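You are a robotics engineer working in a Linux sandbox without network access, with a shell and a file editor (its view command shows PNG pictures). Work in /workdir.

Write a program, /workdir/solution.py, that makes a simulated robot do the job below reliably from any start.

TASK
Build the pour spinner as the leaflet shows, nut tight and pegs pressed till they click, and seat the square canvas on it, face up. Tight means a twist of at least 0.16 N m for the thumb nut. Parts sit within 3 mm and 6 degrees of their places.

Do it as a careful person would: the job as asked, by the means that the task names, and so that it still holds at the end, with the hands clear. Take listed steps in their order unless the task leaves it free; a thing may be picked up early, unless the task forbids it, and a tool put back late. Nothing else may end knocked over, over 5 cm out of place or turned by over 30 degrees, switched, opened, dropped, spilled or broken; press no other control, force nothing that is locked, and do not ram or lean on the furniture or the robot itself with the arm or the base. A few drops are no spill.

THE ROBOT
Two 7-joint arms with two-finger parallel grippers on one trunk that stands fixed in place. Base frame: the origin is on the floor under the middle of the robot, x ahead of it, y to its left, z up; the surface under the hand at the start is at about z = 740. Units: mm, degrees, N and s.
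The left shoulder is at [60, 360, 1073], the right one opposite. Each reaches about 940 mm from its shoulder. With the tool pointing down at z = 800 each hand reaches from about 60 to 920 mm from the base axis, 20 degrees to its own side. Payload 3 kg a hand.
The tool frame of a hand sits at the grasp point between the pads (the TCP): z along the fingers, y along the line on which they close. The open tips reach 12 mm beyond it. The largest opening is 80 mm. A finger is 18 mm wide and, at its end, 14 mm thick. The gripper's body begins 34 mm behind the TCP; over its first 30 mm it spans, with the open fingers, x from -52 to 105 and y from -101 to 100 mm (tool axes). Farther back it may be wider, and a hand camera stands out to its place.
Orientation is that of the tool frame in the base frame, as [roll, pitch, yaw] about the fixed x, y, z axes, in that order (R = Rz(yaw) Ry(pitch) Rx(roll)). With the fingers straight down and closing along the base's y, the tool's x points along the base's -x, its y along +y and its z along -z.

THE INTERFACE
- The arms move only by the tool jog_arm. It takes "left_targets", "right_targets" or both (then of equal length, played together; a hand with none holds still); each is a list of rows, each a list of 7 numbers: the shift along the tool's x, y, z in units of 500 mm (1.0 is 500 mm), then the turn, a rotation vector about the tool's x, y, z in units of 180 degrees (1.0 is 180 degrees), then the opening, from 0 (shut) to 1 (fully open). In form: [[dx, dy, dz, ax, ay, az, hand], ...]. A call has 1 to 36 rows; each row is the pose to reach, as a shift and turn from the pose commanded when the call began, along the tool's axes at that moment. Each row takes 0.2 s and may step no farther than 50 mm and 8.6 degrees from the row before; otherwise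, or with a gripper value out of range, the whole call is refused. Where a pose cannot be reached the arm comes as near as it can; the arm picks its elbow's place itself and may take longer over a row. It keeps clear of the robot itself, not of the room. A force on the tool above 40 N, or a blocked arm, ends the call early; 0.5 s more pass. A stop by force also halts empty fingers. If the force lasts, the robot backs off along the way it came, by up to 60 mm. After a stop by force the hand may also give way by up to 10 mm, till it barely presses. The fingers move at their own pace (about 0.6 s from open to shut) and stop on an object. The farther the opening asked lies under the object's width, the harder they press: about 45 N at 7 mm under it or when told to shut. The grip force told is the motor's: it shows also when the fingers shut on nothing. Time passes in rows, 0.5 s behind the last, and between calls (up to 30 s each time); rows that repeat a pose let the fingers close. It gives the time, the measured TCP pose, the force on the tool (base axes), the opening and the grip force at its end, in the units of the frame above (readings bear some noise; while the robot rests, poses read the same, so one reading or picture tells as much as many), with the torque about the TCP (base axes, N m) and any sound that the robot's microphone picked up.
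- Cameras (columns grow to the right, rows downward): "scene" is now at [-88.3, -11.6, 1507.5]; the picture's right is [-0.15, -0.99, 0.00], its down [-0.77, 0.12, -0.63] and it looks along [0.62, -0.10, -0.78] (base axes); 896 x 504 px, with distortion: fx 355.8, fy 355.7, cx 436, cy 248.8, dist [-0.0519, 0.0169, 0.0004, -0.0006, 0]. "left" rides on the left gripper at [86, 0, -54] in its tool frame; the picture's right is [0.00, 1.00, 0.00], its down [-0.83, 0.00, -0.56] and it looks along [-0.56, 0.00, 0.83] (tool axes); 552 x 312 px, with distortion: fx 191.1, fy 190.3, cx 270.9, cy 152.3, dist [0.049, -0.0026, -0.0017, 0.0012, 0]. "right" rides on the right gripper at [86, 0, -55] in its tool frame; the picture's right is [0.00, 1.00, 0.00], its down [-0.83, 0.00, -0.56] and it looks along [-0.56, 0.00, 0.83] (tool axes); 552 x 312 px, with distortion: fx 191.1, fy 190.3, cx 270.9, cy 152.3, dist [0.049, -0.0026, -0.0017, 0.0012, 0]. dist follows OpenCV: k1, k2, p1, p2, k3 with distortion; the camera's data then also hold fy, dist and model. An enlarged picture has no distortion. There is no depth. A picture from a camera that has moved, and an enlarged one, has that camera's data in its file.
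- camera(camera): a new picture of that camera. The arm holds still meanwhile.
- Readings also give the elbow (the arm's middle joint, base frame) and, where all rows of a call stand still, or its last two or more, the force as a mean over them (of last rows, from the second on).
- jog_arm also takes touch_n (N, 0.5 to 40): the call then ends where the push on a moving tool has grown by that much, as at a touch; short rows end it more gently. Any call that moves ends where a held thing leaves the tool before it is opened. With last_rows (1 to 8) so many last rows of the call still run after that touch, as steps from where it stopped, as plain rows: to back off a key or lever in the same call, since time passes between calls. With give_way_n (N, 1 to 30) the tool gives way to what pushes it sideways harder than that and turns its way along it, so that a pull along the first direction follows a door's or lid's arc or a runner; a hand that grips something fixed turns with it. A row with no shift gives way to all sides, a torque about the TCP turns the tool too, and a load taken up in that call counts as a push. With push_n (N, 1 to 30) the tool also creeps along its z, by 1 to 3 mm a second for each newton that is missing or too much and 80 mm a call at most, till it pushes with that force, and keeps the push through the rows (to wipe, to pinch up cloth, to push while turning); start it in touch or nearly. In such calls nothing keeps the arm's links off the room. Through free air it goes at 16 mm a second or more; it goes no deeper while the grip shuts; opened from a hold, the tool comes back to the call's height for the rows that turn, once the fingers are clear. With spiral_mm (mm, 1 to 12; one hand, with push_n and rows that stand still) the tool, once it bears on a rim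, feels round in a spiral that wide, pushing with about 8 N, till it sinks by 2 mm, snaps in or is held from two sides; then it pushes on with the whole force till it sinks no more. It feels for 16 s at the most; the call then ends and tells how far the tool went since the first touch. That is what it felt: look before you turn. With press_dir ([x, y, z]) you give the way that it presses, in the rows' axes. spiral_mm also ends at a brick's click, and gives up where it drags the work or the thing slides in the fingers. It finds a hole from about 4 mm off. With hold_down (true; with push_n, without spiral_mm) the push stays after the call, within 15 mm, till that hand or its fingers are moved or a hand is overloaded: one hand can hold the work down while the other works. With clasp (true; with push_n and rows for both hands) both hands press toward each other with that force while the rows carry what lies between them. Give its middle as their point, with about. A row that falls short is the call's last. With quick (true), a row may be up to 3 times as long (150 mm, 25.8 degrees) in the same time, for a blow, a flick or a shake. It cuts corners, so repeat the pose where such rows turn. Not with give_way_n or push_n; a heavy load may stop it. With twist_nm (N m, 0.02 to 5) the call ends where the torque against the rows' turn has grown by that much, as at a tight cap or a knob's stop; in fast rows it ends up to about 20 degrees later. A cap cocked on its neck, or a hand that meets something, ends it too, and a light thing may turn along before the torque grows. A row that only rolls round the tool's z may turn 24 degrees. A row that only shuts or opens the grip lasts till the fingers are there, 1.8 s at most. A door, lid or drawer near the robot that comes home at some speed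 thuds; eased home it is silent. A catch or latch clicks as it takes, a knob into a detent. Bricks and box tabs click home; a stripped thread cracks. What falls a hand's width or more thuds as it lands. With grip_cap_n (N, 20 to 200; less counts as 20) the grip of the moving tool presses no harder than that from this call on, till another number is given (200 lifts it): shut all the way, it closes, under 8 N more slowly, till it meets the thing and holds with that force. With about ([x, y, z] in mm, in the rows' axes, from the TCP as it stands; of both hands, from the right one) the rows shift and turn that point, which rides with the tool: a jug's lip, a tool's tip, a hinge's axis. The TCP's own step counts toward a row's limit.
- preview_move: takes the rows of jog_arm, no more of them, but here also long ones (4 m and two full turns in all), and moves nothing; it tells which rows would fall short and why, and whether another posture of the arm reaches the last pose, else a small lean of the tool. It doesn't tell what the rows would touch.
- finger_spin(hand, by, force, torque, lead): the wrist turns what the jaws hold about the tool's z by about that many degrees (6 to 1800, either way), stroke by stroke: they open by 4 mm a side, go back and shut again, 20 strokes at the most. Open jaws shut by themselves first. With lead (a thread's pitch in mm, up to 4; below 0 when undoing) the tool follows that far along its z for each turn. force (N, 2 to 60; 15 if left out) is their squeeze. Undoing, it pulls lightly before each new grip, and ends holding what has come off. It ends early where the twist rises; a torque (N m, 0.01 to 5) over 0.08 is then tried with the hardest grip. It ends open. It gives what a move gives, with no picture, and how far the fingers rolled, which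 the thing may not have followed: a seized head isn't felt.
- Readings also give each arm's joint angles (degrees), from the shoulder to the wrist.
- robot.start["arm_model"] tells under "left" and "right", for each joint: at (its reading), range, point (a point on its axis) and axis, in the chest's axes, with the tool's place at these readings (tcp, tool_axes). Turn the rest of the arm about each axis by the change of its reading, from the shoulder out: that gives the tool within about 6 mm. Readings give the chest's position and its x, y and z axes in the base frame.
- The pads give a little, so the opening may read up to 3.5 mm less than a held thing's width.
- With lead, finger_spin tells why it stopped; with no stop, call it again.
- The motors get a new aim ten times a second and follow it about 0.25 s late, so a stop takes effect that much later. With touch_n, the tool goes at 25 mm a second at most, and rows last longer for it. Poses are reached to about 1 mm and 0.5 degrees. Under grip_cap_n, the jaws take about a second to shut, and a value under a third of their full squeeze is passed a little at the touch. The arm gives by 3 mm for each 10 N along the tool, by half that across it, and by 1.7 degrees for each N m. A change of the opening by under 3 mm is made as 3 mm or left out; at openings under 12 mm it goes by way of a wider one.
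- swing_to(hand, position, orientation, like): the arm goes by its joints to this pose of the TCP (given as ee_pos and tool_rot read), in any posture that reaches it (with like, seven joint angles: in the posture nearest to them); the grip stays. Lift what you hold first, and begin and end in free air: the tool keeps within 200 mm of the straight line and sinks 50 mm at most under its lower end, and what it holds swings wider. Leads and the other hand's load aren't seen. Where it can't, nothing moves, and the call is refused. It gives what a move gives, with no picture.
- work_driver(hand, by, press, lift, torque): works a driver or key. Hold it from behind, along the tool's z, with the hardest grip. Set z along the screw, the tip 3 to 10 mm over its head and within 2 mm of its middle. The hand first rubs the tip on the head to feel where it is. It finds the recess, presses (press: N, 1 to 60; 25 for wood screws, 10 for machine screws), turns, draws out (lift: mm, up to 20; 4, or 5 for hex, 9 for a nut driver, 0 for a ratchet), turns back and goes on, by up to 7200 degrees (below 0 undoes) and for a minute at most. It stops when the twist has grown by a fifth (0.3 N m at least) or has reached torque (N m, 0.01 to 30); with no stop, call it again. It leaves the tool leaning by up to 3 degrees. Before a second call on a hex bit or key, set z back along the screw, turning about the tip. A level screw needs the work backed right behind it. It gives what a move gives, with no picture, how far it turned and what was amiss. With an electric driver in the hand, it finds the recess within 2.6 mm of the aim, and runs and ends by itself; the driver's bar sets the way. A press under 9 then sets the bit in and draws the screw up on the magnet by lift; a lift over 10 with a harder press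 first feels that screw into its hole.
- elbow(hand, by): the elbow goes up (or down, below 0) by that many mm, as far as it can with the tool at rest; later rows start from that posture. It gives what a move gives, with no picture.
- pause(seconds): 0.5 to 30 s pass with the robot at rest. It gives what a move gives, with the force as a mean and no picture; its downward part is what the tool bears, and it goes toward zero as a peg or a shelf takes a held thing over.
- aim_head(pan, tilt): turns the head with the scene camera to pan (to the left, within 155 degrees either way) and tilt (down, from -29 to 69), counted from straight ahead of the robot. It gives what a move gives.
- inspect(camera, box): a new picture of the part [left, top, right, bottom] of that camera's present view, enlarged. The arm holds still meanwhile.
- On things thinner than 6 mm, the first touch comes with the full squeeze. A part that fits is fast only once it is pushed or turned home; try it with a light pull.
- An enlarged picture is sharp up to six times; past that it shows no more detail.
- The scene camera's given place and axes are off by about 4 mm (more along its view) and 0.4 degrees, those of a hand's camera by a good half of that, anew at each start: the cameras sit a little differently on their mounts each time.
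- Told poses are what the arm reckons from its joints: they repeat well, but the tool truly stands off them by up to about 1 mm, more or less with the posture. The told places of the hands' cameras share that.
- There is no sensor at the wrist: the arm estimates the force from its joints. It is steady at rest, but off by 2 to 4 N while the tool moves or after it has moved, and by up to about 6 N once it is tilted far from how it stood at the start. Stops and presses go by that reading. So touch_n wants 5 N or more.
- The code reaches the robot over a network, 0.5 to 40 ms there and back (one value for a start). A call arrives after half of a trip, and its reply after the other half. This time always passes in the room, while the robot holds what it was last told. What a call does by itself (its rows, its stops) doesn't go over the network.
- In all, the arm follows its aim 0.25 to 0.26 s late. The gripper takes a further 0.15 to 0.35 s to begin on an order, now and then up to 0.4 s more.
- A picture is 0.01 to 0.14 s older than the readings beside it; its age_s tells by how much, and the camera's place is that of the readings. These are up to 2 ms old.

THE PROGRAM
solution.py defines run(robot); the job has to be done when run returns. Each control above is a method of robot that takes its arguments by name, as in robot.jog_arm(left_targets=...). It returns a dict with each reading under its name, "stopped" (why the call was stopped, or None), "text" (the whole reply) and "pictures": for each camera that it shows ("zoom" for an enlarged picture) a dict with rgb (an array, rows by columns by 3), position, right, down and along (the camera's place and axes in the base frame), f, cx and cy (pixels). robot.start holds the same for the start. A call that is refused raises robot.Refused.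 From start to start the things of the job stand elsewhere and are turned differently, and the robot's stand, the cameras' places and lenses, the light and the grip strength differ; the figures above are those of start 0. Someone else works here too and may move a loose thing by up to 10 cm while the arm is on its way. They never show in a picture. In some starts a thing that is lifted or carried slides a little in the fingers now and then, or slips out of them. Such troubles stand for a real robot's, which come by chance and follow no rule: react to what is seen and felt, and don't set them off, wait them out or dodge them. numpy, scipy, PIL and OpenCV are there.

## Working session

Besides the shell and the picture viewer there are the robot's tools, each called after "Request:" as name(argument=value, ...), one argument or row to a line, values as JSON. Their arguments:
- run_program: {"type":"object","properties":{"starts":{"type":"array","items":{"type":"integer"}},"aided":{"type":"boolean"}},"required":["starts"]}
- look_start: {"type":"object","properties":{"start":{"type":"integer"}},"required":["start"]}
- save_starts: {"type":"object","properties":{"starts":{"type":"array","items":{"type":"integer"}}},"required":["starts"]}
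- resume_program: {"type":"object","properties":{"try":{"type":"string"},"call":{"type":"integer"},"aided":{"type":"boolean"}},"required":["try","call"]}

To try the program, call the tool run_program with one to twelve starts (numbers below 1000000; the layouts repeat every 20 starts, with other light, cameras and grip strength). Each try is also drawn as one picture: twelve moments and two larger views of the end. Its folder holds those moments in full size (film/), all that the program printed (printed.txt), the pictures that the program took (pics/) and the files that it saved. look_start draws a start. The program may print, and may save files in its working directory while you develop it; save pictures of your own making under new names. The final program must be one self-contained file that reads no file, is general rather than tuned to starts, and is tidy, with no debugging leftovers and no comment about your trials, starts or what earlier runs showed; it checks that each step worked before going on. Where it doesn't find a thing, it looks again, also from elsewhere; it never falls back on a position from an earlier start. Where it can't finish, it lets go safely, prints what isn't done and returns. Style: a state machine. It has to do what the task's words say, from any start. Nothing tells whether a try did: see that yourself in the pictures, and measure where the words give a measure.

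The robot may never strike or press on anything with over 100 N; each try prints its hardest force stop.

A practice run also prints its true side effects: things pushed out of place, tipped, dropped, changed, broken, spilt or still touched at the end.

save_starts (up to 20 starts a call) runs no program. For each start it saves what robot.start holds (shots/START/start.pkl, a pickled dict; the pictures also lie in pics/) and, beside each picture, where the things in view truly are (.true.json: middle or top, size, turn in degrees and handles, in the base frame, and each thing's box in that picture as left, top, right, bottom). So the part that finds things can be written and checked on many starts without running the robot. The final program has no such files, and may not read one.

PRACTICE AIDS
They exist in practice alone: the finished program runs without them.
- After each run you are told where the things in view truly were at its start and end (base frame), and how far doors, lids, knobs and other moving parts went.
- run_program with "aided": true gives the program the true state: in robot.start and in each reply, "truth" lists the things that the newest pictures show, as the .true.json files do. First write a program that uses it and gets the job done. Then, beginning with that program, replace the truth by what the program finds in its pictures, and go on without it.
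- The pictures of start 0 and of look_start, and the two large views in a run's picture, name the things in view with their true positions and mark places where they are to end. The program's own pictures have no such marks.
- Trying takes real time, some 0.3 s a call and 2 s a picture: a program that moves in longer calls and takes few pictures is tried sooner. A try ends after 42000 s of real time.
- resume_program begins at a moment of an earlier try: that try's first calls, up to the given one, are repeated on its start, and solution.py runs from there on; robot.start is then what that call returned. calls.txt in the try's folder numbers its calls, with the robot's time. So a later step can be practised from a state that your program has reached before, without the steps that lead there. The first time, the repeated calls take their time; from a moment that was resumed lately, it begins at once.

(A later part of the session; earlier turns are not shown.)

```bash
cd /workdir && cat src/30_kin* src/40_view* src/45_fit*
```

```text
# ------------------------------------------------------------------ kinematics

STRETCHED_ELBOW, TURNED_WRIST = 32.0, 115.0


class Chain:
    """The joints of one arm, from the robot's arm model."""

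    def __init__(self, model, chest):
        self.zero = vec(*model["at"])
        self.low, self.high = np.array(model["range"], float).T
        self.points = chest(model["point"])
        self.axes = unit(model["axis"]) @ chest.R.T
        self.tool = chest @ Pose(model["tcp"], turn(turn_of(np.array(model["tool_axes"]).T)))
        self.shoulder = self.points[0]

    def forward(self, q):
        """The tool's pose, and a point and the axis of each joint."""
        R, p = np.eye(3), np.zeros(3)
        points, axes = np.empty((7, 3)), np.empty((7, 3))
        for k, (point, axis) in enumerate(zip(self.points, self.axes)):
            points[k], axes[k] = R @ point + p, R @ axis
            R = R @ turn(axis * (q[k] - self.zero[k]))
            p = points[k] - R @ point
        return Pose(p, R) @ self.tool, points, axes

    def slack(self, q):
        """Degrees left to the nearest joint end, to a stretched elbow or to a wrist that turns over."""
        return float(min((q - self.low).min(), (self.high - q).min(), q[3] - STRETCHED_ELBOW, TURNED_WRIST - abs(q[4])))

    def easy_yaw(self, point):
        """The yaw of the hand, over a point, that leaves its last joint in the middle of its range."""
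        return bearing(point - self.shoulder) + np.sign(self.axes[6, 2]) * (self.low[6] + self.high[6]) / 2

    def attitude(self, pose):
        """The hand's yaw, counted as its last joint can take it, and its lean as a rotation vector."""
        lean, easy = turn_onto(-UP, pose.R[:, 2]), self.easy_yaw(pose.p)
        return easy + wrap(hand_yaw(pose) - easy), turn_of(lean)

    def sweep(self, start, goal, step=30.0, swing=7.5):
        """Poses along a straight move that turns the way in which the wrist can."""
        (yaw, lean), (last_yaw, last_lean) = self.attitude(start), self.attitude(goal)
        count = max(1, norm(goal.p - start.p) / step, math.hypot(last_yaw - yaw, norm(last_lean - lean)) / swing)
        return [Pose(start.p + (goal.p - start.p) * share,
                     turn(lean + (last_lean - lean) * share) @ fingers_down(yaw + (last_yaw - yaw) * share))
                for share in np.linspace(0, 1, math.ceil(count) + 1)]

    def solve(self, pose, q, rounds=30):
        """The posture near q that reaches the pose, or None."""
        q = np.array(q, float)
        for _ in range(rounds):
            tool, points, axes = self.forward(q)
            spin = cv2.Rodrigues(pose.R @ tool.R.T)[0].ravel()
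            error = np.concatenate([(pose.p - tool.p) / 300, spin])
            if norm(error) < 1e-3:
                return q
            J = np.vstack([np.cross(axes, tool.p - points).T / 300, axes.T])
            step = np.degrees(J.T @ np.linalg.solve(J @ J.T + 1e-3 * np.eye(6), error))
            q = np.clip(q + step * min(1, 20 / np.abs(step).max()), self.low, self.high)
        return None

    def follow(self, q, *goals):
        """The postures along moves from goal to goal, or None where one falls short."""
        postures = [q]
        for start, goal in zip((self.forward(q)[0],) + goals, goals):
            for pose in self.sweep(start, goal, 80, 18)[1:]:
                postures.append(self.solve(pose, postures[-1], 12))
                if postures[-1] is None:
                    return None
        return postures[1:]

# ------------------------------------------------------------------ pictures

COLOURS = {
    "bench": lambda green, red, light: (np.abs(green) < 0.055) & (red > -0.13) & (red < 0.2),
    "base": lambda green, red, light: (green < -0.055) & (np.abs(red) < 0.35) & (light < -0.3),
    "ring": lambda green, red, light: (green < -0.05) & (green > -0.22) & (red > 0.01) & (red < 0.3),
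    "hub": lambda green, red, light: (green < -0.06) & (green > -0.25) & (red > -0.2) & (red < 0.05),
    "blue arm": lambda green, red, light: red < -0.55,
    "orange arm": lambda green, red, light: (red > 0.75) & (green > -0.28 * red) & (green < 0.06 * red),
    "nut": lambda green, red, light: (red > 0.4) & (green > 0.07 * red),
    "peg": lambda green, red, light: (red > 0.45) & (green < -0.33 * red),
    "canvas": lambda green, red, light: (green < -0.055) & (np.abs(red - 0.1) < 0.15) & (light > -0.25),
}


def camera_pose(picture):
    axes = np.column_stack([picture["right"], picture["down"], picture["along"]])
    return Pose(picture["position"], turn(turn_of(axes)))


class View:
    """A picture with its camera; cover is a shape, in the base frame, that blocks part of the sight."""

    def __init__(self, picture, pose=None, bench_tint=None, cover=None):
        self.picture = picture
        self.rgb = np.asarray(picture["rgb"])
        self.height, self.width = self.rgb.shape[:2]
        self.pose = pose or camera_pose(picture)
        self.bench_tint = bench_tint
        self.cover = cover or Shape()
        self.masks = {}

    def project(self, points):
        q = self.pose.inv()(points)
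        depth = np.maximum(q[..., 2], 1e-3)
        x, y = (q[..., 0] / depth).clip(-2.5, 2.5), (q[..., 1] / depth).clip(-2.5, 2.5)
        if self.picture.get("dist") is not None:
            k1, k2, p1, p2, k3 = self.picture["dist"]
            r2 = np.minimum(x * x + y * y, 4)
            gain = 1 + r2 * (k1 + r2 * (k2 + r2 * k3))
            x, y = (x * gain + 2 * p1 * x * y + p2 * (r2 + 2 * x * x),
                    y * gain + p1 * (r2 + 2 * y * y) + 2 * p2 * x * y)
        f = self.picture["f"]
        return np.stack([x * f + self.picture["cx"], y * self.picture.get("fy", f) + self.picture["cy"]], -1)

    def inside(self, uv, border=2):
        u, v = uv[..., 0], uv[..., 1]
        return (u >= border) & (v >= border) & (u < self.width - 1 - border) & (v < self.height - 1 - border)

    def scale(self, point):
        """Pixels per mm at a point."""
        return self.picture["f"] / max(self.pose.inv()(point)[2], 20)

    def box(self, points, margin):
        """The box to enlarge so as to show the points with a margin in mm."""
        uv = self.project(points).clip(0, (self.width, self.height))
        size = vec(self.width, self.height)
        extent = np.ptp(uv, axis=0) + 2 * margin * self.scale(np.mean(points, axis=0))
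        half = size * np.clip((extent / size).max(), 1 / 6, 0.95) / 2
        middle = np.clip((uv.min(0) + uv.max(0)) / 2, half, size - half)
        return [int(value) for value in (*(middle - half), *(middle + half))]

    @staticmethod
    def sample(image, uv):
        return cv2.remap(image, uv.astype(np.float32), None, cv2.INTER_LINEAR, borderMode=cv2.BORDER_REPLICATE)

    @cached_property
    def smooth(self):
        return cv2.GaussianBlur(self.rgb.astype(np.float32), (0, 0), 0.9)

    @cached_property
    def grain(self):
        """The change of colour per pixel below which an edge is taken for noise."""
        slope = np.linalg.norm(self.smooth[::3, 2:] - self.smooth[::3, :-2], axis=2) / 2
        return max(1.5, 2.0 * float(np.median(slope)))

    @cached_property
    def tint(self):
        """Per pixel: green against magenta, red against blue, and the log of the brightness."""
        r, g, b = np.moveaxis(np.log(self.smooth + 8), -1, 0)
        return np.dstack([g - (r + b) / 2, r - b, (r + g + b) / 3])

    def mask(self, kind):
        """The pixels that have the colour of a kind of thing, judged against the bench's colour."""
        if kind not in self.masks:
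            self.masks[kind] = np.uint8(COLOURS[kind](*np.moveaxis(self.tint - self.bench_tint, -1, 0)))
        return self.masks[kind]

    def on_plane(self, uv, z):
        """Where the ray through a pixel meets the height z."""
        f = self.picture["f"]
        lens = np.array([[f, 0, self.picture["cx"]], [0, self.picture.get("fy", f), self.picture["cy"]], [0, 0, 1]])
        dist = self.picture.get("dist")
        x, y = cv2.undistortPoints(vec(*uv)[None, None], lens, None if dist is None else vec(*dist)).ravel()
        ray = self.pose.R @ vec(x, y, 1)
        return self.pose.p + ray * (z - self.pose.p[2]) / min(ray[2], -1e-3)

    def plan(self, image, points):
        """The image laid out over a grid of points, and which of them the picture covers."""
        uv = self.project(points)
        return self.sample(image.astype(np.float32), uv), self.inside(uv)

    def silhouette(self, shape, pose, corner, zoom, size):
        """The shape's filled outline in a window of the picture."""
        image = np.zeros((size, size), np.uint8)
        uv = np.round((self.project(pose(shape.corners)) - corner) * zoom * 16).astype(np.int32)
        for hull in np.split(uv, np.cumsum([len(corners) for corners in shape.hulls])[:-1]):
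            cv2.fillConvexPoly(image, cv2.convexHull(hull), 1, shift=4)
        return image


# ------------------------------------------------------------------ fitting shapes to pictures

Fit = namedtuple("Fit", "pose score")

# How far a fit may stray from its guess: mm along and degrees about three axes.
ON_SUPPORT = (20, 20, 0.3, 0.01, 0.01, 20)
ROUND_ON_SUPPORT = (20, 20, 0.3, 0.01, 0.01, 0.01)
ANYWHERE = (20, 20, 20, 20, 20, 20)
UNTURNED = (20, 20, 20, 0.01, 0.01, 0.01)
ON_PIN = (0.5, 0.5, 5, 1, 1, 10)


def match_edges(shape, pose, view, reach):
    """Pairs the shape's visible edges with edges in the picture, within reach mm.

    Gives for each sample its place, the direction across the edge, the pixels
    per mm, the miss in pixels and whether an edge was found at all.
    """
    points, tangents = shape.outline(pose.inv()(view.pose.p))
    points, tangents = pose(points), tangents @ pose.R.T
    shown = view.inside(view.project(points), 4) & ~view.cover.hides(points, view.pose.p, -0.8)
    points, tangents = points[shown], tangents[shown]
    if not len(points):
        return points, points, np.zeros(0), np.zeros(0), np.zeros(0, bool)
    uv = view.project(points)
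    along = unit(view.project(points + 0.05 * tangents) - uv)
    normal = along[:, ::-1] * (-1, 1)
    across = unit(np.cross(points - view.pose.p, tangents))
    scale = np.sum((view.project(points + 0.05 * across) - uv) * normal, axis=1) / 0.05

    span = max(3, round(reach * float(np.median(np.abs(scale)))))
    steps = np.arange(-span - 2, span + 3)
    lines = uv[:, None] + steps[None, :, None] * normal[:, None]
    profile = sum(view.sample(view.smooth, lines + slide * along[:, None]) for slide in (-2, 0, 2)) / 3
    slope = np.linalg.norm(profile[:, 2:] - profile[:, :-2], axis=2) / 2
    before, here, after = slope[:, :-2], slope[:, 1:-1], slope[:, 2:]
    peak = (here >= before) & (here > after) & (here > view.grain)
    offset = steps[2:-2] + 0.5 * (before - after) / np.minimum(before - 2 * here + after, -1e-6)
    merit = peak * np.sqrt(here) * np.exp(-1.5 * (steps[2:-2] / span) ** 2)
    best = np.arange(len(points)), merit.argmax(1)
    return points, across, scale, offset[best], peak[best]


def refine(shape, guess, views, freedom, axes=np.eye(3), reach=3.0):
    """Moves a guessed pose till the shape's edges lie on those of the pictures.

    The score is the share of its visible edges that then do.
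    """
    pose, strayed, stiffness = guess, np.zeros(6), 1 / vec(*freedom) ** 2
    for reach in [reach] + list(np.geomspace(reach, 0.4, 6)):
        points, across, scale, miss, found = map(
            np.concatenate, zip(*(match_edges(shape, pose, view, reach) for view in views)))
        if found.sum() < 20:
            return Fit(guess, 0.0)
        pivot = pose(shape.middle)
        J = np.hstack([across @ axes, np.radians(np.cross(points - pivot, across) @ axes)]) * scale[:, None]
        J, miss, scale = J[found], miss[found], np.abs(scale[found])
        step = np.zeros(6)
        for _ in range(6):
            weight = 1 / (1 + ((miss - J @ step) / np.maximum(reach * scale / 3, 1)) ** 2) ** 2
            weight /= (3 + reach * scale) ** 2
            step = np.linalg.solve(J.T @ (J * weight[:, None]) + np.diag(stiffness),
                                   J.T @ (weight * miss) - stiffness * strayed)
        strayed += step
        pose = pose.turned(turn(axes @ step[3:]), pivot).shifted(axes @ step[:3])
    return Fit(pose, float(np.sum(np.abs(miss - J @ step) < np.maximum(0.35 * scale, 1.2)) / len(found)))


def best_fit(fits):
    return max(fits, key=lambda fit: fit.score, default=Fit(None, 0.0))


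def colour_share(view, kind, pose):
    """The share of a part's visible bulk that shows in the part's colour."""
    points = pose(SHAPES[kind].cloud)
    uv = view.project(points[~view.cover.hides(points, view.pose.p, -0.8)])
    columns, rows = np.round(uv[view.inside(uv)]).astype(int).T
    side = 2 * round(view.scale(pose.p)) + 3
    return float(cv2.dilate(view.mask(kind), np.ones((side, side)))[rows, columns].sum() / max(len(rows), 10))


def resting_turns(kind):
    """The ways in which a part can lie on a flat top."""
    flips = {
        "ring": [((0, 0, 0), 1), ((0, 90, 0), 180)],
        "nut": [((0, 0, 0), 1), ((0, 90, 0), 180)],
        "peg": [((0, 0, 0), 1), ((0, 90, 0), 360), ((0, 138, 0), 360)],
        "hub": [((0, 0, 0), 90), ((0, 90, 0), 360), ((0, 180, 0), 90)],
    }.get(kind, [((0, 0, 0), 180), ((90, 0, 0), 360), ((133, 0, 0), 360)])
    step = 4 if kind.endswith("arm") else 10
    return [[turn(UP * yaw) @ turn(flip) for yaw in range(0, period, step)] for flip, period in flips]


def centroid(mask):
    return vec(columns.mean(), rows.mean()) if len(rows) else vec(*mask.shape) / 2


def guess_from_blob(view, kind, blob, support):
    """Resting poses whose outlines cover a blob best, as fits scored by their overlap."""
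    shape, size = SHAPES[kind], 96
    middle = centroid(blob)
    zoom = size / (2.4 * np.linalg.norm(np.argwhere(blob)[:, ::-1] - middle, axis=1).max())
    corner = middle - size / 2 / zoom
    window = cv2.warpAffine(blob, np.array([[zoom, 0, -corner[0] * zoom], [0, zoom, -corner[1] * zoom]]), (size, size))
    guesses = []
    for turns in resting_turns(kind):
        height = support - ((shape.corners - shape.middle) @ turns[0][2]).min()
        fits = []
        for R in turns:
            aim = middle
            for _ in range(2):
                pose = Pose(view.on_plane(aim, height) - R @ shape.middle, R)
                drawn = view.silhouette(shape, pose, corner, zoom, size)
                aim = aim + (size / 2 - centroid(drawn)) / zoom
            fits.append(Fit(pose, np.sum(drawn & window) / max(np.sum(drawn | window), 1)))
        guesses += [fit for k, fit in enumerate(fits)
                    if fit.score >= max(fits[k - 1].score, fits[(k + 1) % len(fits)].score)]
    return sorted(guesses, key=lambda fit: -fit.score)[:6]


def find_parts(view, kind, support, wanted):
    """All parts of a kind that lie on the height support in a picture, at places that wanted accepts."""
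    shape = SHAPES[kind]
    extent = np.sort(np.ptp(shape.corners, axis=0))
    scale = view.scale(view.on_plane((view.width / 2, view.height / 2), support))
    mask = view.mask(kind)
    for operation, mm in ((cv2.MORPH_CLOSE, 1.0), (cv2.MORPH_OPEN, 1.5)):
        side = 2 * max(1, round(mm * scale)) + 1
        mask = cv2.morphologyEx(mask, operation, cv2.getStructuringElement(cv2.MORPH_ELLIPSE, (side, side)))
    found = []
    for contour in cv2.findContours(mask, cv2.RETR_EXTERNAL, cv2.CHAIN_APPROX_SIMPLE)[0]:
        place = view.on_plane(contour[:, 0].mean(0), support + extent[0] / 2)
        area = cv2.contourArea(contour) / view.scale(place) ** 2
        if not (wanted(place) and 0.4 * extent[0] < area / extent[2] < 2.5 * extent[1]):
            continue
        guesses = guess_from_blob(view, kind, cv2.drawContours(np.zeros_like(mask), [contour], 0, 1, -1), support)
        fits = []
        for guess in guesses:
            if guess.score > max(0.6, guesses[0].score - 0.12):
                fit = refine(shape, guess.pose, [view], ON_SUPPORT)
                fits.append(Fit(fit.pose, (fit.score + guess.score) / 2))
        found.append(best_fit(fits))
    return sorted((fit for fit in found if fit.score > 0.6), key=lambda fit: -fit.score)


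PLAN_START, PLAN_END, PLAN_CELL = vec(200, -760), vec(1100, 560), 4.0


def plan_grid(z, cell=PLAN_CELL):
    """Points over the part of the bench that the arms work on."""
    x, y = np.meshgrid(*(np.arange(start, end, cell) for start, end in zip(PLAN_START, PLAN_END)), indexing="ij")
    return np.dstack([x, y, np.full(x.shape, float(z))])


def match_footprint(inner, outer, grid, depth, yaws):
    """Where a flat footprint is best filled by the plan inner and bordered by the plan outer.

    depth(x, y) tells how far outside the footprint a point lies.
    """
    x, y = np.mgrid[-60:61, -60:61] * PLAN_CELL
    fits = []
    for yaw in yaws:
        cosine, sine, _ = heading(yaw)
        outside = depth(x * cosine + y * sine, y * cosine - x * sine)
        core, rim = ((outside > low) & (outside < high) for low, high in ((-30, 0), (0, 14)))
        score = sum(cv2.filter2D(image, -1, kernel / kernel.sum(), borderType=cv2.BORDER_CONSTANT)
                    for image, kernel in ((inner, core), (outer, rim))) / 2
        fits.append(Fit(level(grid.reshape(-1, 3)[score.argmax()], yaw), float(score.max())))
    return best_fit(fits)


def find_flat(view, kind, foot):
    """The base or the canvas in a wide picture, standing on the height foot."""
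    top, depth, yaws = {
        "base": (DISC_RIM, lambda x, y: np.hypot(x, y) - 71, [0]),
        "canvas": (CANVAS_THICKNESS, lambda x, y: np.maximum(abs(x), abs(y)) - CANVAS_HALF - 2, range(-45, 45, 3)),
    }[kind]
    grid = plan_grid(foot + top / 2)
    inner, outer = (np.multiply(*view.plan(view.mask(name), grid)) for name in (kind, "bench"))
    match = match_footprint(inner, outer, grid, depth, yaws)
    fit = refine(SHAPES[kind], match.pose.at_height(foot), [view], ON_SUPPORT, reach=8)
    return Fit(fit.pose, match.score)


def carve_heights(views, bench):
    """Over each cell of the plan, the lowest height at which some picture sees through to the bench."""
    grid = plan_grid(bench)
    heights = np.full(grid.shape[:2], 270.0, np.float32)
    for view in views:
        bare = cv2.morphologyEx(view.mask("bench"), cv2.MORPH_OPEN, np.ones((3, 3), np.uint8))
        for height in range(0, 270, 6):
            free, shown = view.plan(bare, grid + UP * height)
            heights[shown & (free > 0.5) & (heights > height)] = height
    return heights


def find_leaflet(heights, base):
    """The leaflet that stands behind the base, from the bench that it hides."""
    grid = plan_grid(base.p[2])
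    behind = (grid[..., 0] > base.p[0] + 100) & (grid[..., 0] < base.p[0] + 260)
    behind &= np.abs(grid[..., 1] - base.p[1]) < 340
    hidden, bare = (np.float32(behind & cells) for cells in (heights > 0, heights == 0))
    return match_footprint(hidden, bare, grid, lambda x, y: np.where(x < 50, np.maximum(-x, abs(y) - 210), 99),
                           range(-10, 11))
```

```bash
cd /workdir && cat src/50_arm* src/55_bench* src/58_plan*
```

```text
# ------------------------------------------------------------------ the robot

BENCH_GUESS, WIDE_OPEN = 740.0, 80.0


class Trouble(Exception):
    """A step did not work out."""


class Eye:
    """A camera. It learns the bench's colour from its first wide picture."""

    def __init__(self, robot, name):
        self.robot, self.name = robot, name
        self.lens = robot.start["pictures"][name]
        self.bench_tint = None

    def look_wide(self):
        self.lens = self.robot.camera(camera=self.name)["pictures"][self.name]
        view = self.view_of(self.lens)
        if self.bench_tint is None:
            tints, shown = view.plan(view.tint, plan_grid(BENCH_GUESS)[25:125, 70:270])
            self.bench_tint = view.bench_tint = np.median(tints[shown], axis=0)
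        return view

    def look_at(self, points, margin):
        box = View(self.lens, self.camera).box(points, margin)
        return self.view_of(self.robot.inspect(camera=self.name, box=box)["pictures"]["zoom"])


class Head(Eye):
    def __init__(self, robot):
        super().__init__(robot, "scene")
        self.correction = Pose()

    @property
    def camera(self):
        return self.correction @ camera_pose(self.lens)

    def view_of(self, picture):
        return View(picture, self.correction @ camera_pose(picture), self.bench_tint)

    def agree(self, seen, known):
        """Corrects the camera's place by a thing whose pose a hand has measured."""
        self.correction = known @ seen.inv() @ self.correction


class Arm(Eye):
    """One arm with its gripper and camera. Its aim is the pose last commanded, its pose the one measured."""

    def __init__(self, robot, name):
        super().__init__(robot, name)
        chest = Pose(robot.start["chest position"], turn(turn_of(np.transpose(robot.start["chest axes"]))))
        self.chain = Chain(robot.start["arm_model"][name], chest)
        self.held_width, self.heard = None, ""
        self.read(robot.start)
        self.aim, self.opening = self.pose, WIDE_OPEN
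        self.mount = self.pose.inv() @ camera_pose(self.lens)
        self.calibrated = False
        self.parking = Pose(self.chain.shoulder * (1, 1.4, 1) + (330, 0, 0), fingers_down(0))

    def read(self, reply):
        position, angles, force, moment, joints, self.width = (
            reply[f"{self.name}_{key}"] for key in ("ee_pos", "tool_rot", "ft_force", "moment", "joint angles", "width"))
        self.pose = Pose(position, Rotation.from_euler("xyz", angles, degrees=True).as_matrix())
        self.force, self.moment, self.joints = vec(*force), vec(*moment), vec(*joints)
        self.stopped, self.fell_short = reply["stopped"], "out of reach" in reply["text"]
        self.heard += reply["text"]

    def command(self, control, **arguments):
        """Runs one of the robot's own routines on this arm."""
        self.read(getattr(self.robot, control)(hand=self.name, **arguments))
        self.aim = self.pose

    def jog(self, poses, openings, **options):
        steps = [self.aim.inv() @ pose for pose in poses]
        rows = [[float(value) for value in (*step.p / 500, *turn_of(step.R) / 180, opening / WIDE_OPEN)]
                for step, opening in zip(steps, openings)]
        self.read(self.robot.jog_arm(**{f"{self.name}_targets": rows}, **options))
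        self.aim = self.pose if self.stopped or self.fell_short or "push_n" in options else poses[-1]
        self.opening = openings[-1]
        if self.held_width and self.width < self.held_width - 8:
            self.held_width = None
            raise Trouble("the part slipped out of the fingers")

    def follow(self, path, step, swing=8.0, **options):
        """Goes straight through poses, step mm or swing degrees a row, till the end or a stop."""
        poses = [self.aim]
        for pose in path:
            last = poses[-1]
            distance, angle = last.gap(pose)
            count = max(1, math.ceil(max(distance / step, angle / swing)))
            poses += [last.toward(pose, k / count) for k in range(1, count + 1)]
        batch = []
        for pose, following in zip(poses[1:], poses[2:] + [None]):
            batch.append(pose)
            if following is None or len(batch) == 36 or self.aim.gap(following)[1] > 120:
                self.jog(batch, [self.opening] * len(batch), **options)
                batch = []
                if self.stopped:
                    break

    def move(self, *path, step=40.0):
        self.follow(path, step)
        if self.stopped or self.pose.gap(path[-1])[0] > 10:
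            raise Trouble(f"the {self.name} arm did not get through: {self.stopped or 'out of reach'}")

    def feel(self, *path, step=3.0, force=6):
        """Moves gently till it touches something. Tells how far from the end that was."""
        self.follow(path, step, swing=2.0, touch_n=force)
        return self.pose.gap(path[-1])[0]

    def push(self, force, rows=3, **options):
        down = [float(value) for value in -self.aim.R[2]]
        self.jog([self.aim] * rows, [self.opening] * rows, push_n=force, press_dir=down, **options)

    def grip(self, width):
        self.jog([self.aim], [0])
        if not -5 < self.width - width < 3:
            raise Trouble("the fingers did not close on the part")
        self.held_width = self.width

    def open(self, opening, rows=1):
        openings = np.linspace(min(self.width, opening), opening, rows + 1)[1:]
        self.held_width = None
        self.jog([self.aim] * rows, openings)

    def settle(self):
        """Comes to rest in free air, where the measured pose tells what is commanded."""
        self.read(self.robot.pause(seconds=0.5))
        distance, angle = self.aim.gap(self.pose)
        self.aim = self.aim.toward(self.pose, 1.0 if distance > 1.5 or angle > 0.6 else 0.6)

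    def straighten(self):
        """High over the bench: returns to the arm's natural posture if it has drifted from it."""
        natural = self.chain.follow(self.chain.zero, self.aim)
        if natural and np.abs(natural[-1] - self.joints).max() > 25:
            self.command("swing_to", position=self.aim.p.tolist(), like=natural[-1].tolist(),
                         orientation=Rotation.from_matrix(self.aim.R).as_euler("xyz", degrees=True).tolist())

    @property
    def camera(self):
        return self.pose @ self.mount

    def view_of(self, picture):
        self.pose = Pose(self.pose.p, camera_pose(picture).R @ self.mount.R.T)
        fingers = Shape()
        for box in finger_boxes(self.width):
            fingers.block(*box, edges="")
        return View(picture, self.camera, self.bench_tint, Shape().add(fingers, self.pose))

    def calibrate(self):
        """Corrects the camera's place on the hand by where it sees the finger pads."""
        pads = pads_shape(self.width)
        view = View(self.look_at(self.pose(pads.points), 10).picture, self.mount)
        fit = refine(pads, Pose(), [view], UNTURNED, reach=4)
        if fit.score < 0.9:
            fit = best_fit(refine(pads, Pose(guess), [view], UNTURNED) for guess in product((-5, 0, 5), repeat=3))
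        if fit.score > 0.8:
            self.mount, self.calibrated = fit.pose.inv() @ self.mount, True


# ------------------------------------------------------------------ what stands on the bench

TERRAIN_CELL = PLAN_CELL / 2

# What it costs a plan to have no more than so many mm of room round the hand.
ROOM_COSTS = {22: 0.0, 14: 0.5, 8: 2.0, 4: 6.0, 2: 14.0}


class Thing:
    def __init__(self, kind, pose):
        self.kind, self.shape, self.pose = kind, SHAPES[kind], pose

    @property
    def middle(self):
        return self.pose(self.shape.middle)


def cells_of(points):
    last = (PLAN_END - PLAN_START) / TERRAIN_CELL - 1
    return np.clip(np.round((points[:, :2] - PLAN_START) / TERRAIN_CELL), 0, last).astype(np.int32)


def widen(heights, margin):
    side = 2 * round(margin / TERRAIN_CELL) + 1
    return cv2.dilate(heights, cv2.getStructuringElement(cv2.MORPH_ELLIPSE, (side, side)))


def heights_with(heights, things):
    for thing in things:
        for corners in map(thing.pose, thing.shape.hulls):
            outline = cv2.convexHull(np.ascontiguousarray(cells_of(corners)[:, ::-1]))
            heights = np.maximum(heights, cv2.fillConvexPoly(np.zeros_like(heights), outline, corners[:, 2].max()))
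    return heights


class Terrain:
    """A map of the heights to keep above."""

    def __init__(self, heights):
        self.widened = {0: heights}

    def lift(self, points, margin):
        """How far the points must rise to be over all that lies within margin mm of them."""
        if margin not in self.widened:
            self.widened[margin] = widen(self.widened[0], margin)
        return float((self.widened[margin][tuple(cells_of(points).T)] - points[:, 2]).max())

    def crowding(self, points):
        return next((cost for margin, cost in ROOM_COSTS.items() if self.lift(points, margin) <= 0), math.inf)


class Bench:
    """The base, the parts fitted to it, the loose parts and all else that is in the way."""

    def __init__(self, base):
        self.base = Thing("base", base)
        self.z = base.p[2]
        self.grid = plan_grid(self.z, TERRAIN_CELL)
        self.clutter = np.float32(self.grid[..., 2])
        self.fixtures, self.fitted, self.loose = [self.base], [], []

    def set_clutter(self, carved, leaflet):
        """Keeps those carved heights that no known thing accounts for, and adds the leaflet's slope."""
        heights = cv2.resize(carved, self.clutter.shape[::-1], interpolation=cv2.INTER_NEAREST)
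        known = widen(heights_with(np.zeros_like(heights), self.fixtures + self.loose), 14) > 0
        heights[self.grid[..., 0] < self.base.pose.p[0] - 270] = 0
        count, labels = cv2.connectedComponents(np.uint8(heights > 0))
        explained, unexplained = (np.bincount(labels[(heights > 20) & cells], minlength=count)
                                  for cells in (known, ~known))
        foreign = unexplained > np.maximum(40, 0.3 * explained)
        heights = np.where(foreign[labels] & ~known, np.maximum(heights, 25), 0)
        depth, across, _ = np.moveaxis(leaflet.inv()(self.grid), -1, 0)
        heights[(depth > -12) & (np.abs(across) < LEAFLET_HALF_WIDTH + 20)] = 0
        board = (depth > -3) & (np.abs(across) < LEAFLET_HALF_WIDTH + 6)
        heights[board] = np.minimum(12 + depth[board] / math.tan(math.radians(LEAFLET_LEAN)), 270)
        self.clutter = np.float32(self.z + heights)

    def rotor(self):
        """The fitted parts as one shape in the base's frame."""
        shape = Shape()
        for thing in self.fitted:
            shape.add(thing.shape, self.base.pose.inv() @ thing.pose)
        return shape

    def spin(self, degrees):
        for thing in self.fitted:
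            thing.pose = thing.pose.turned(turn(UP * degrees), self.base.pose.p)

    def terrain(self, without=None, also=()):
        things = [thing for thing in self.fixtures + self.fitted + self.loose if thing is not without]
        return Terrain(heights_with(self.clutter, things + list(also)))

    def free_spots(self, terrain, shoulder):
        """The roomiest places, clear of the spinner, at a handy distance from a shoulder."""
        from_base, from_shoulder = (np.linalg.norm((self.grid - point)[..., :2], axis=2)
                                    for point in (self.base.pose.p, shoulder))
        free = (terrain.widened[0] < self.z + 1) & (from_base > 125)
        merit = np.minimum(cv2.distanceTransform(np.uint8(free), cv2.DIST_L2, 3) * TERRAIN_CELL, 85)
        merit -= 0.12 * np.abs(from_shoulder - 540) + 0.06 * from_base
        ahead = self.grid[..., 0] - self.base.pose.p[0]
        merit[(ahead < -290) | (ahead > 60)] = -math.inf
        spots = []
        for _ in range(7):
            spots.append(self.grid.reshape(-1, 3)[merit.argmax()])
            merit[np.linalg.norm(self.grid - spots[-1], axis=2) < 70] = -math.inf
        return spots


# ------------------------------------------------------------------ choosing grasps

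# A way to take a part. Release is where to set it down again, or None if it can be fitted as it is held.
Plan = namedtuple("Plan", "cost arm grasp width release")

HOVER, PAD_MIDDLE, JAW_PLAY, SHALLOW_GRASP = 55.0, 3.0, 11.0, 5.5
CAMERA_DOWN, CAMERA_UP = -32, 47
PITCHES = (0, -12, 12, -24, 24, CAMERA_DOWN, 38, CAMERA_UP)
GRIP_HEIGHTS = {"ring": 6.0, "nut": 7.0, "hub": 12.0, "peg": 11.0, "blue arm": 8.0, "orange arm": 8.0}
SELF_RIGHTING = 21.0
DETOUR_COST, HELPER_COST = 10.0, 3.0


def holds(part):
    """Where the pads can close on a part: a cost, the point, the hand's yaw and the part's width there."""
    pose, width, point = part.pose, WIDTHS[part.kind], part.pose(UP * GRIP_HEIGHTS[part.kind])
    if part.kind.endswith("arm"):
        return [(cost, point + side * offset * pose.R[:, 0], bearing(side * pose.R[:, 0]), width)
                for side in (1, -1) for offset, cost in ((40, 0), (52, 1), (66, 3), (-40, 3), (-60, 5))]
    if pose.tilt > 45 and pose.tilt < 160:
        axis, length = bearing(pose.R[:, 2]), float(np.ptp(part.shape.corners[:, 2]))
        return ([(0, point, axis + spin, width) for spin in (0, 180)]
                + [(4, part.middle, axis + spin, length) for spin in (90, 270)])
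    return [(0, point, pose.yaw + spin, width) for spin in range(0, 360, 90 if part.kind == "hub" else 15)]


def clear_of_bench(tool, opening, z):
    return tool.raised(max(0.0, z + 1.8 - tool(hand_cloud(opening))[:, 2].min()))


def twist_cost(arm, start, goal):
    yaw = arm.chain.attitude(goal)[0]
    return max(0.0, abs(yaw - arm.chain.easy_yaw(goal.p)) - 90) / 30 + abs(yaw - arm.chain.attitude(start)[0]) / 120


def reach_cost(arm, joints, tool, terrain):
    """What it costs to come down to a pose from a posture, and the posture that the arm then has."""
    postures = arm.chain.follow(joints, tool.raised(HOVER), tool)
    if postures is None:
        return math.inf, None
    _, points, axes = arm.chain.forward(postures[-1])
    wrist = points[5] + np.outer((-70, 0, 70), axes[5])
    slack = min(map(arm.chain.slack, postures[len(postures) // 3:]))
    if slack < 3 or max(terrain.lift(wrist - 62 * UP, 22), terrain.lift(wrist - 35 * UP, 56)) > 0:
        return math.inf, None
    return max(0.0, 20 - slack) / 4, postures[-1]


def cheapest(options, finish):
    """The best of options, each led by a cost to which finish(option) may only add."""
    best = None
    for option in sorted(options, key=lambda option: option[0]):
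        if option[0] >= (math.inf if best is None else best[0] - 0.3):
            break
        finished = finish(option)
        if finished[0] < (math.inf if best is None else best[0]):
            best = finished
    return best


class Planner:
    """Chooses how to take one part, and where to set it down if it cannot be fitted straight away."""

    def __init__(self, bench, part, fitter, also=()):
        self.bench, self.part, self.fitter = bench, part, fitter
        self.terrain = bench.terrain(part, also)

    @cached_property
    def spots(self):
        return self.bench.free_spots(self.terrain, self.fitter.chain.shoulder)

    def righting_pitch(self, grip):
        """The pitch of the hand at which a held part comes to stand upright, if there is one."""
        def tilt(pitch):
            return (Pose(R=fingers_down(0) @ turn((0, pitch, 0))) @ grip).tilt
        pitch = min(range(CAMERA_DOWN, CAMERA_UP + 1), key=tilt)
        return pitch if tilt(pitch) < SELF_RIGHTING else None

    def release(self, arm, joints, grasp, grip, width):
        """The cost of the best pose for setting the held part down, and that pose."""
        pitch, options = self.righting_pitch(grip), []
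        held = grasp if pitch is None else Pose(R=fingers_down(0) @ turn((0, pitch, 0)))
        body = np.vstack([hand_cloud(width + 2 * JAW_PLAY), grip(self.part.shape.cloud)])
        for spin in range(0, 360, 20):
            tool = held.turned(turn(UP * spin))
            part = tool @ grip
            foot = vec(*part(self.part.shape.middle)[:2], part(self.part.shape.corners)[:, 2].min() - 0.3)
            tool = clear_of_bench(tool.shifted(-foot), width, 0)
            for rank, spot in enumerate(self.spots):
                pose = tool.shifted(spot)
                cost = 0.4 * rank + self.terrain.crowding(pose(body)) + twist_cost(arm, grasp, pose)
                if pitch is None:
                    off = wrap(bearing(part.R[:, 2]) - bearing(self.fitter.chain.shoulder - spot))
                    cost += max(0.0, abs(off) - 40) / 10
                options.append((cost, pose))
        best = cheapest(options, lambda option: (option[0] + reach_cost(arm, joints, option[1], self.terrain)[0],
                                                 option[1]))
        return best or (math.inf, None)

    def grasps(self):
        """The poses in which the hand has room to take the part: a cost, the pose, its pitch and the width."""
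        for (cost, point, yaw, width), pitch in product(holds(self.part), PITCHES):
            R = fingers_down(yaw) @ turn((0, pitch, 0))
            deep = clear_of_bench(Pose(point - PAD_MIDDLE * R[:, 2], R), width, self.bench.z)
            crowding, rise = min((self.terrain.crowding(deep.raised(rise)(hand_cloud(width + JAW_PLAY))) + rise, rise)
                                 for rise in (0, SHALLOW_GRASP))
            if crowding < math.inf:
                yield cost + crowding, deep.raised(rise), pitch, width

    def plan(self, arms, shift=False):
        """The best plan, or None. With shift, the part is set down elsewhere in any case."""
        options, upright = [], self.part.pose.tilt < 4
        for (cost, grasp, pitch, width), arm in product(self.grasps(), arms):
            cost += twist_cost(arm, arm.aim, grasp) + HELPER_COST * (arm is not self.fitter)
            direct = upright and pitch == 0 and arm is self.fitter and not shift
            if not upright and self.righting_pitch(grasp.inv() @ self.part.pose) is not None:
                cost += min(pitch - CAMERA_DOWN, CAMERA_UP - pitch) / 6
            elif not direct:
                cost += DETOUR_COST + abs(pitch) / 20
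            options.append((cost, arm, grasp, width, direct))
        return cheapest(options, self.finish)

    def finish(self, option):
        cost, arm, grasp, width, direct = option
        strain, joints = reach_cost(arm, arm.joints, grasp, self.terrain)
        if direct or joints is None:
            return Plan(cost + strain, arm, grasp, width, None)
        further, release = self.release(arm, joints, grasp, grasp.inv() @ self.part.pose, width)
        return Plan(cost + strain + max(0.0, further - 2), arm, grasp, width, release)


# The canvas is pinched at one edge, with one finger under it. EDGE_GRIP is the hand in the canvas's frame.
EDGE_GRIP = Pose((11 - CANVAS_HALF, 9, CANVAS_THICKNESS / 2), np.array([[0.0, 0, 1], [1, 0, 0], [0, 1, 0]]))
PEG_RIM = STUD_REACH / math.sqrt(2) + 12

Scoop = namedtuple("Scoop", "beside under pinch")


def scoop(canvas, pivot, terrain):
    """The hand beside the canvas's edge, with its lower finger under it, and pinching it.

    The hand is too deep to lie level with the canvas. So it dips as far as it has to, and
    the pinched canvas is tipped up about the line, pivot mm beyond its middle, on which it rests.
    """
    def dipped(pose, about, opening, sideways):
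        for angle in np.arange(3, 45, 0.5):
            hand = pose.turned(turn(angle * canvas.R[:, 1]), canvas(about))
            if all(terrain.lift(hand.shifted(by)(hand_cloud(opening)), 2) < -2.5 for by in (0, sideways)):
                return hand
        raise Trouble("there is no room for the hand at the canvas")

    flat, back, gap = canvas @ EDGE_GRIP, -32 * heading(canvas.yaw), 4.0
    under = dipped(flat.raised((WIDE_OPEN - CANVAS_THICKNESS) / 2 - gap), (5 - CANVAS_HALF, 0, -gap), WIDE_OPEN, back)
    return Scoop(under.shifted(back), under, dipped(flat, (pivot, 0, 0), CANVAS_THICKNESS, 0))
```

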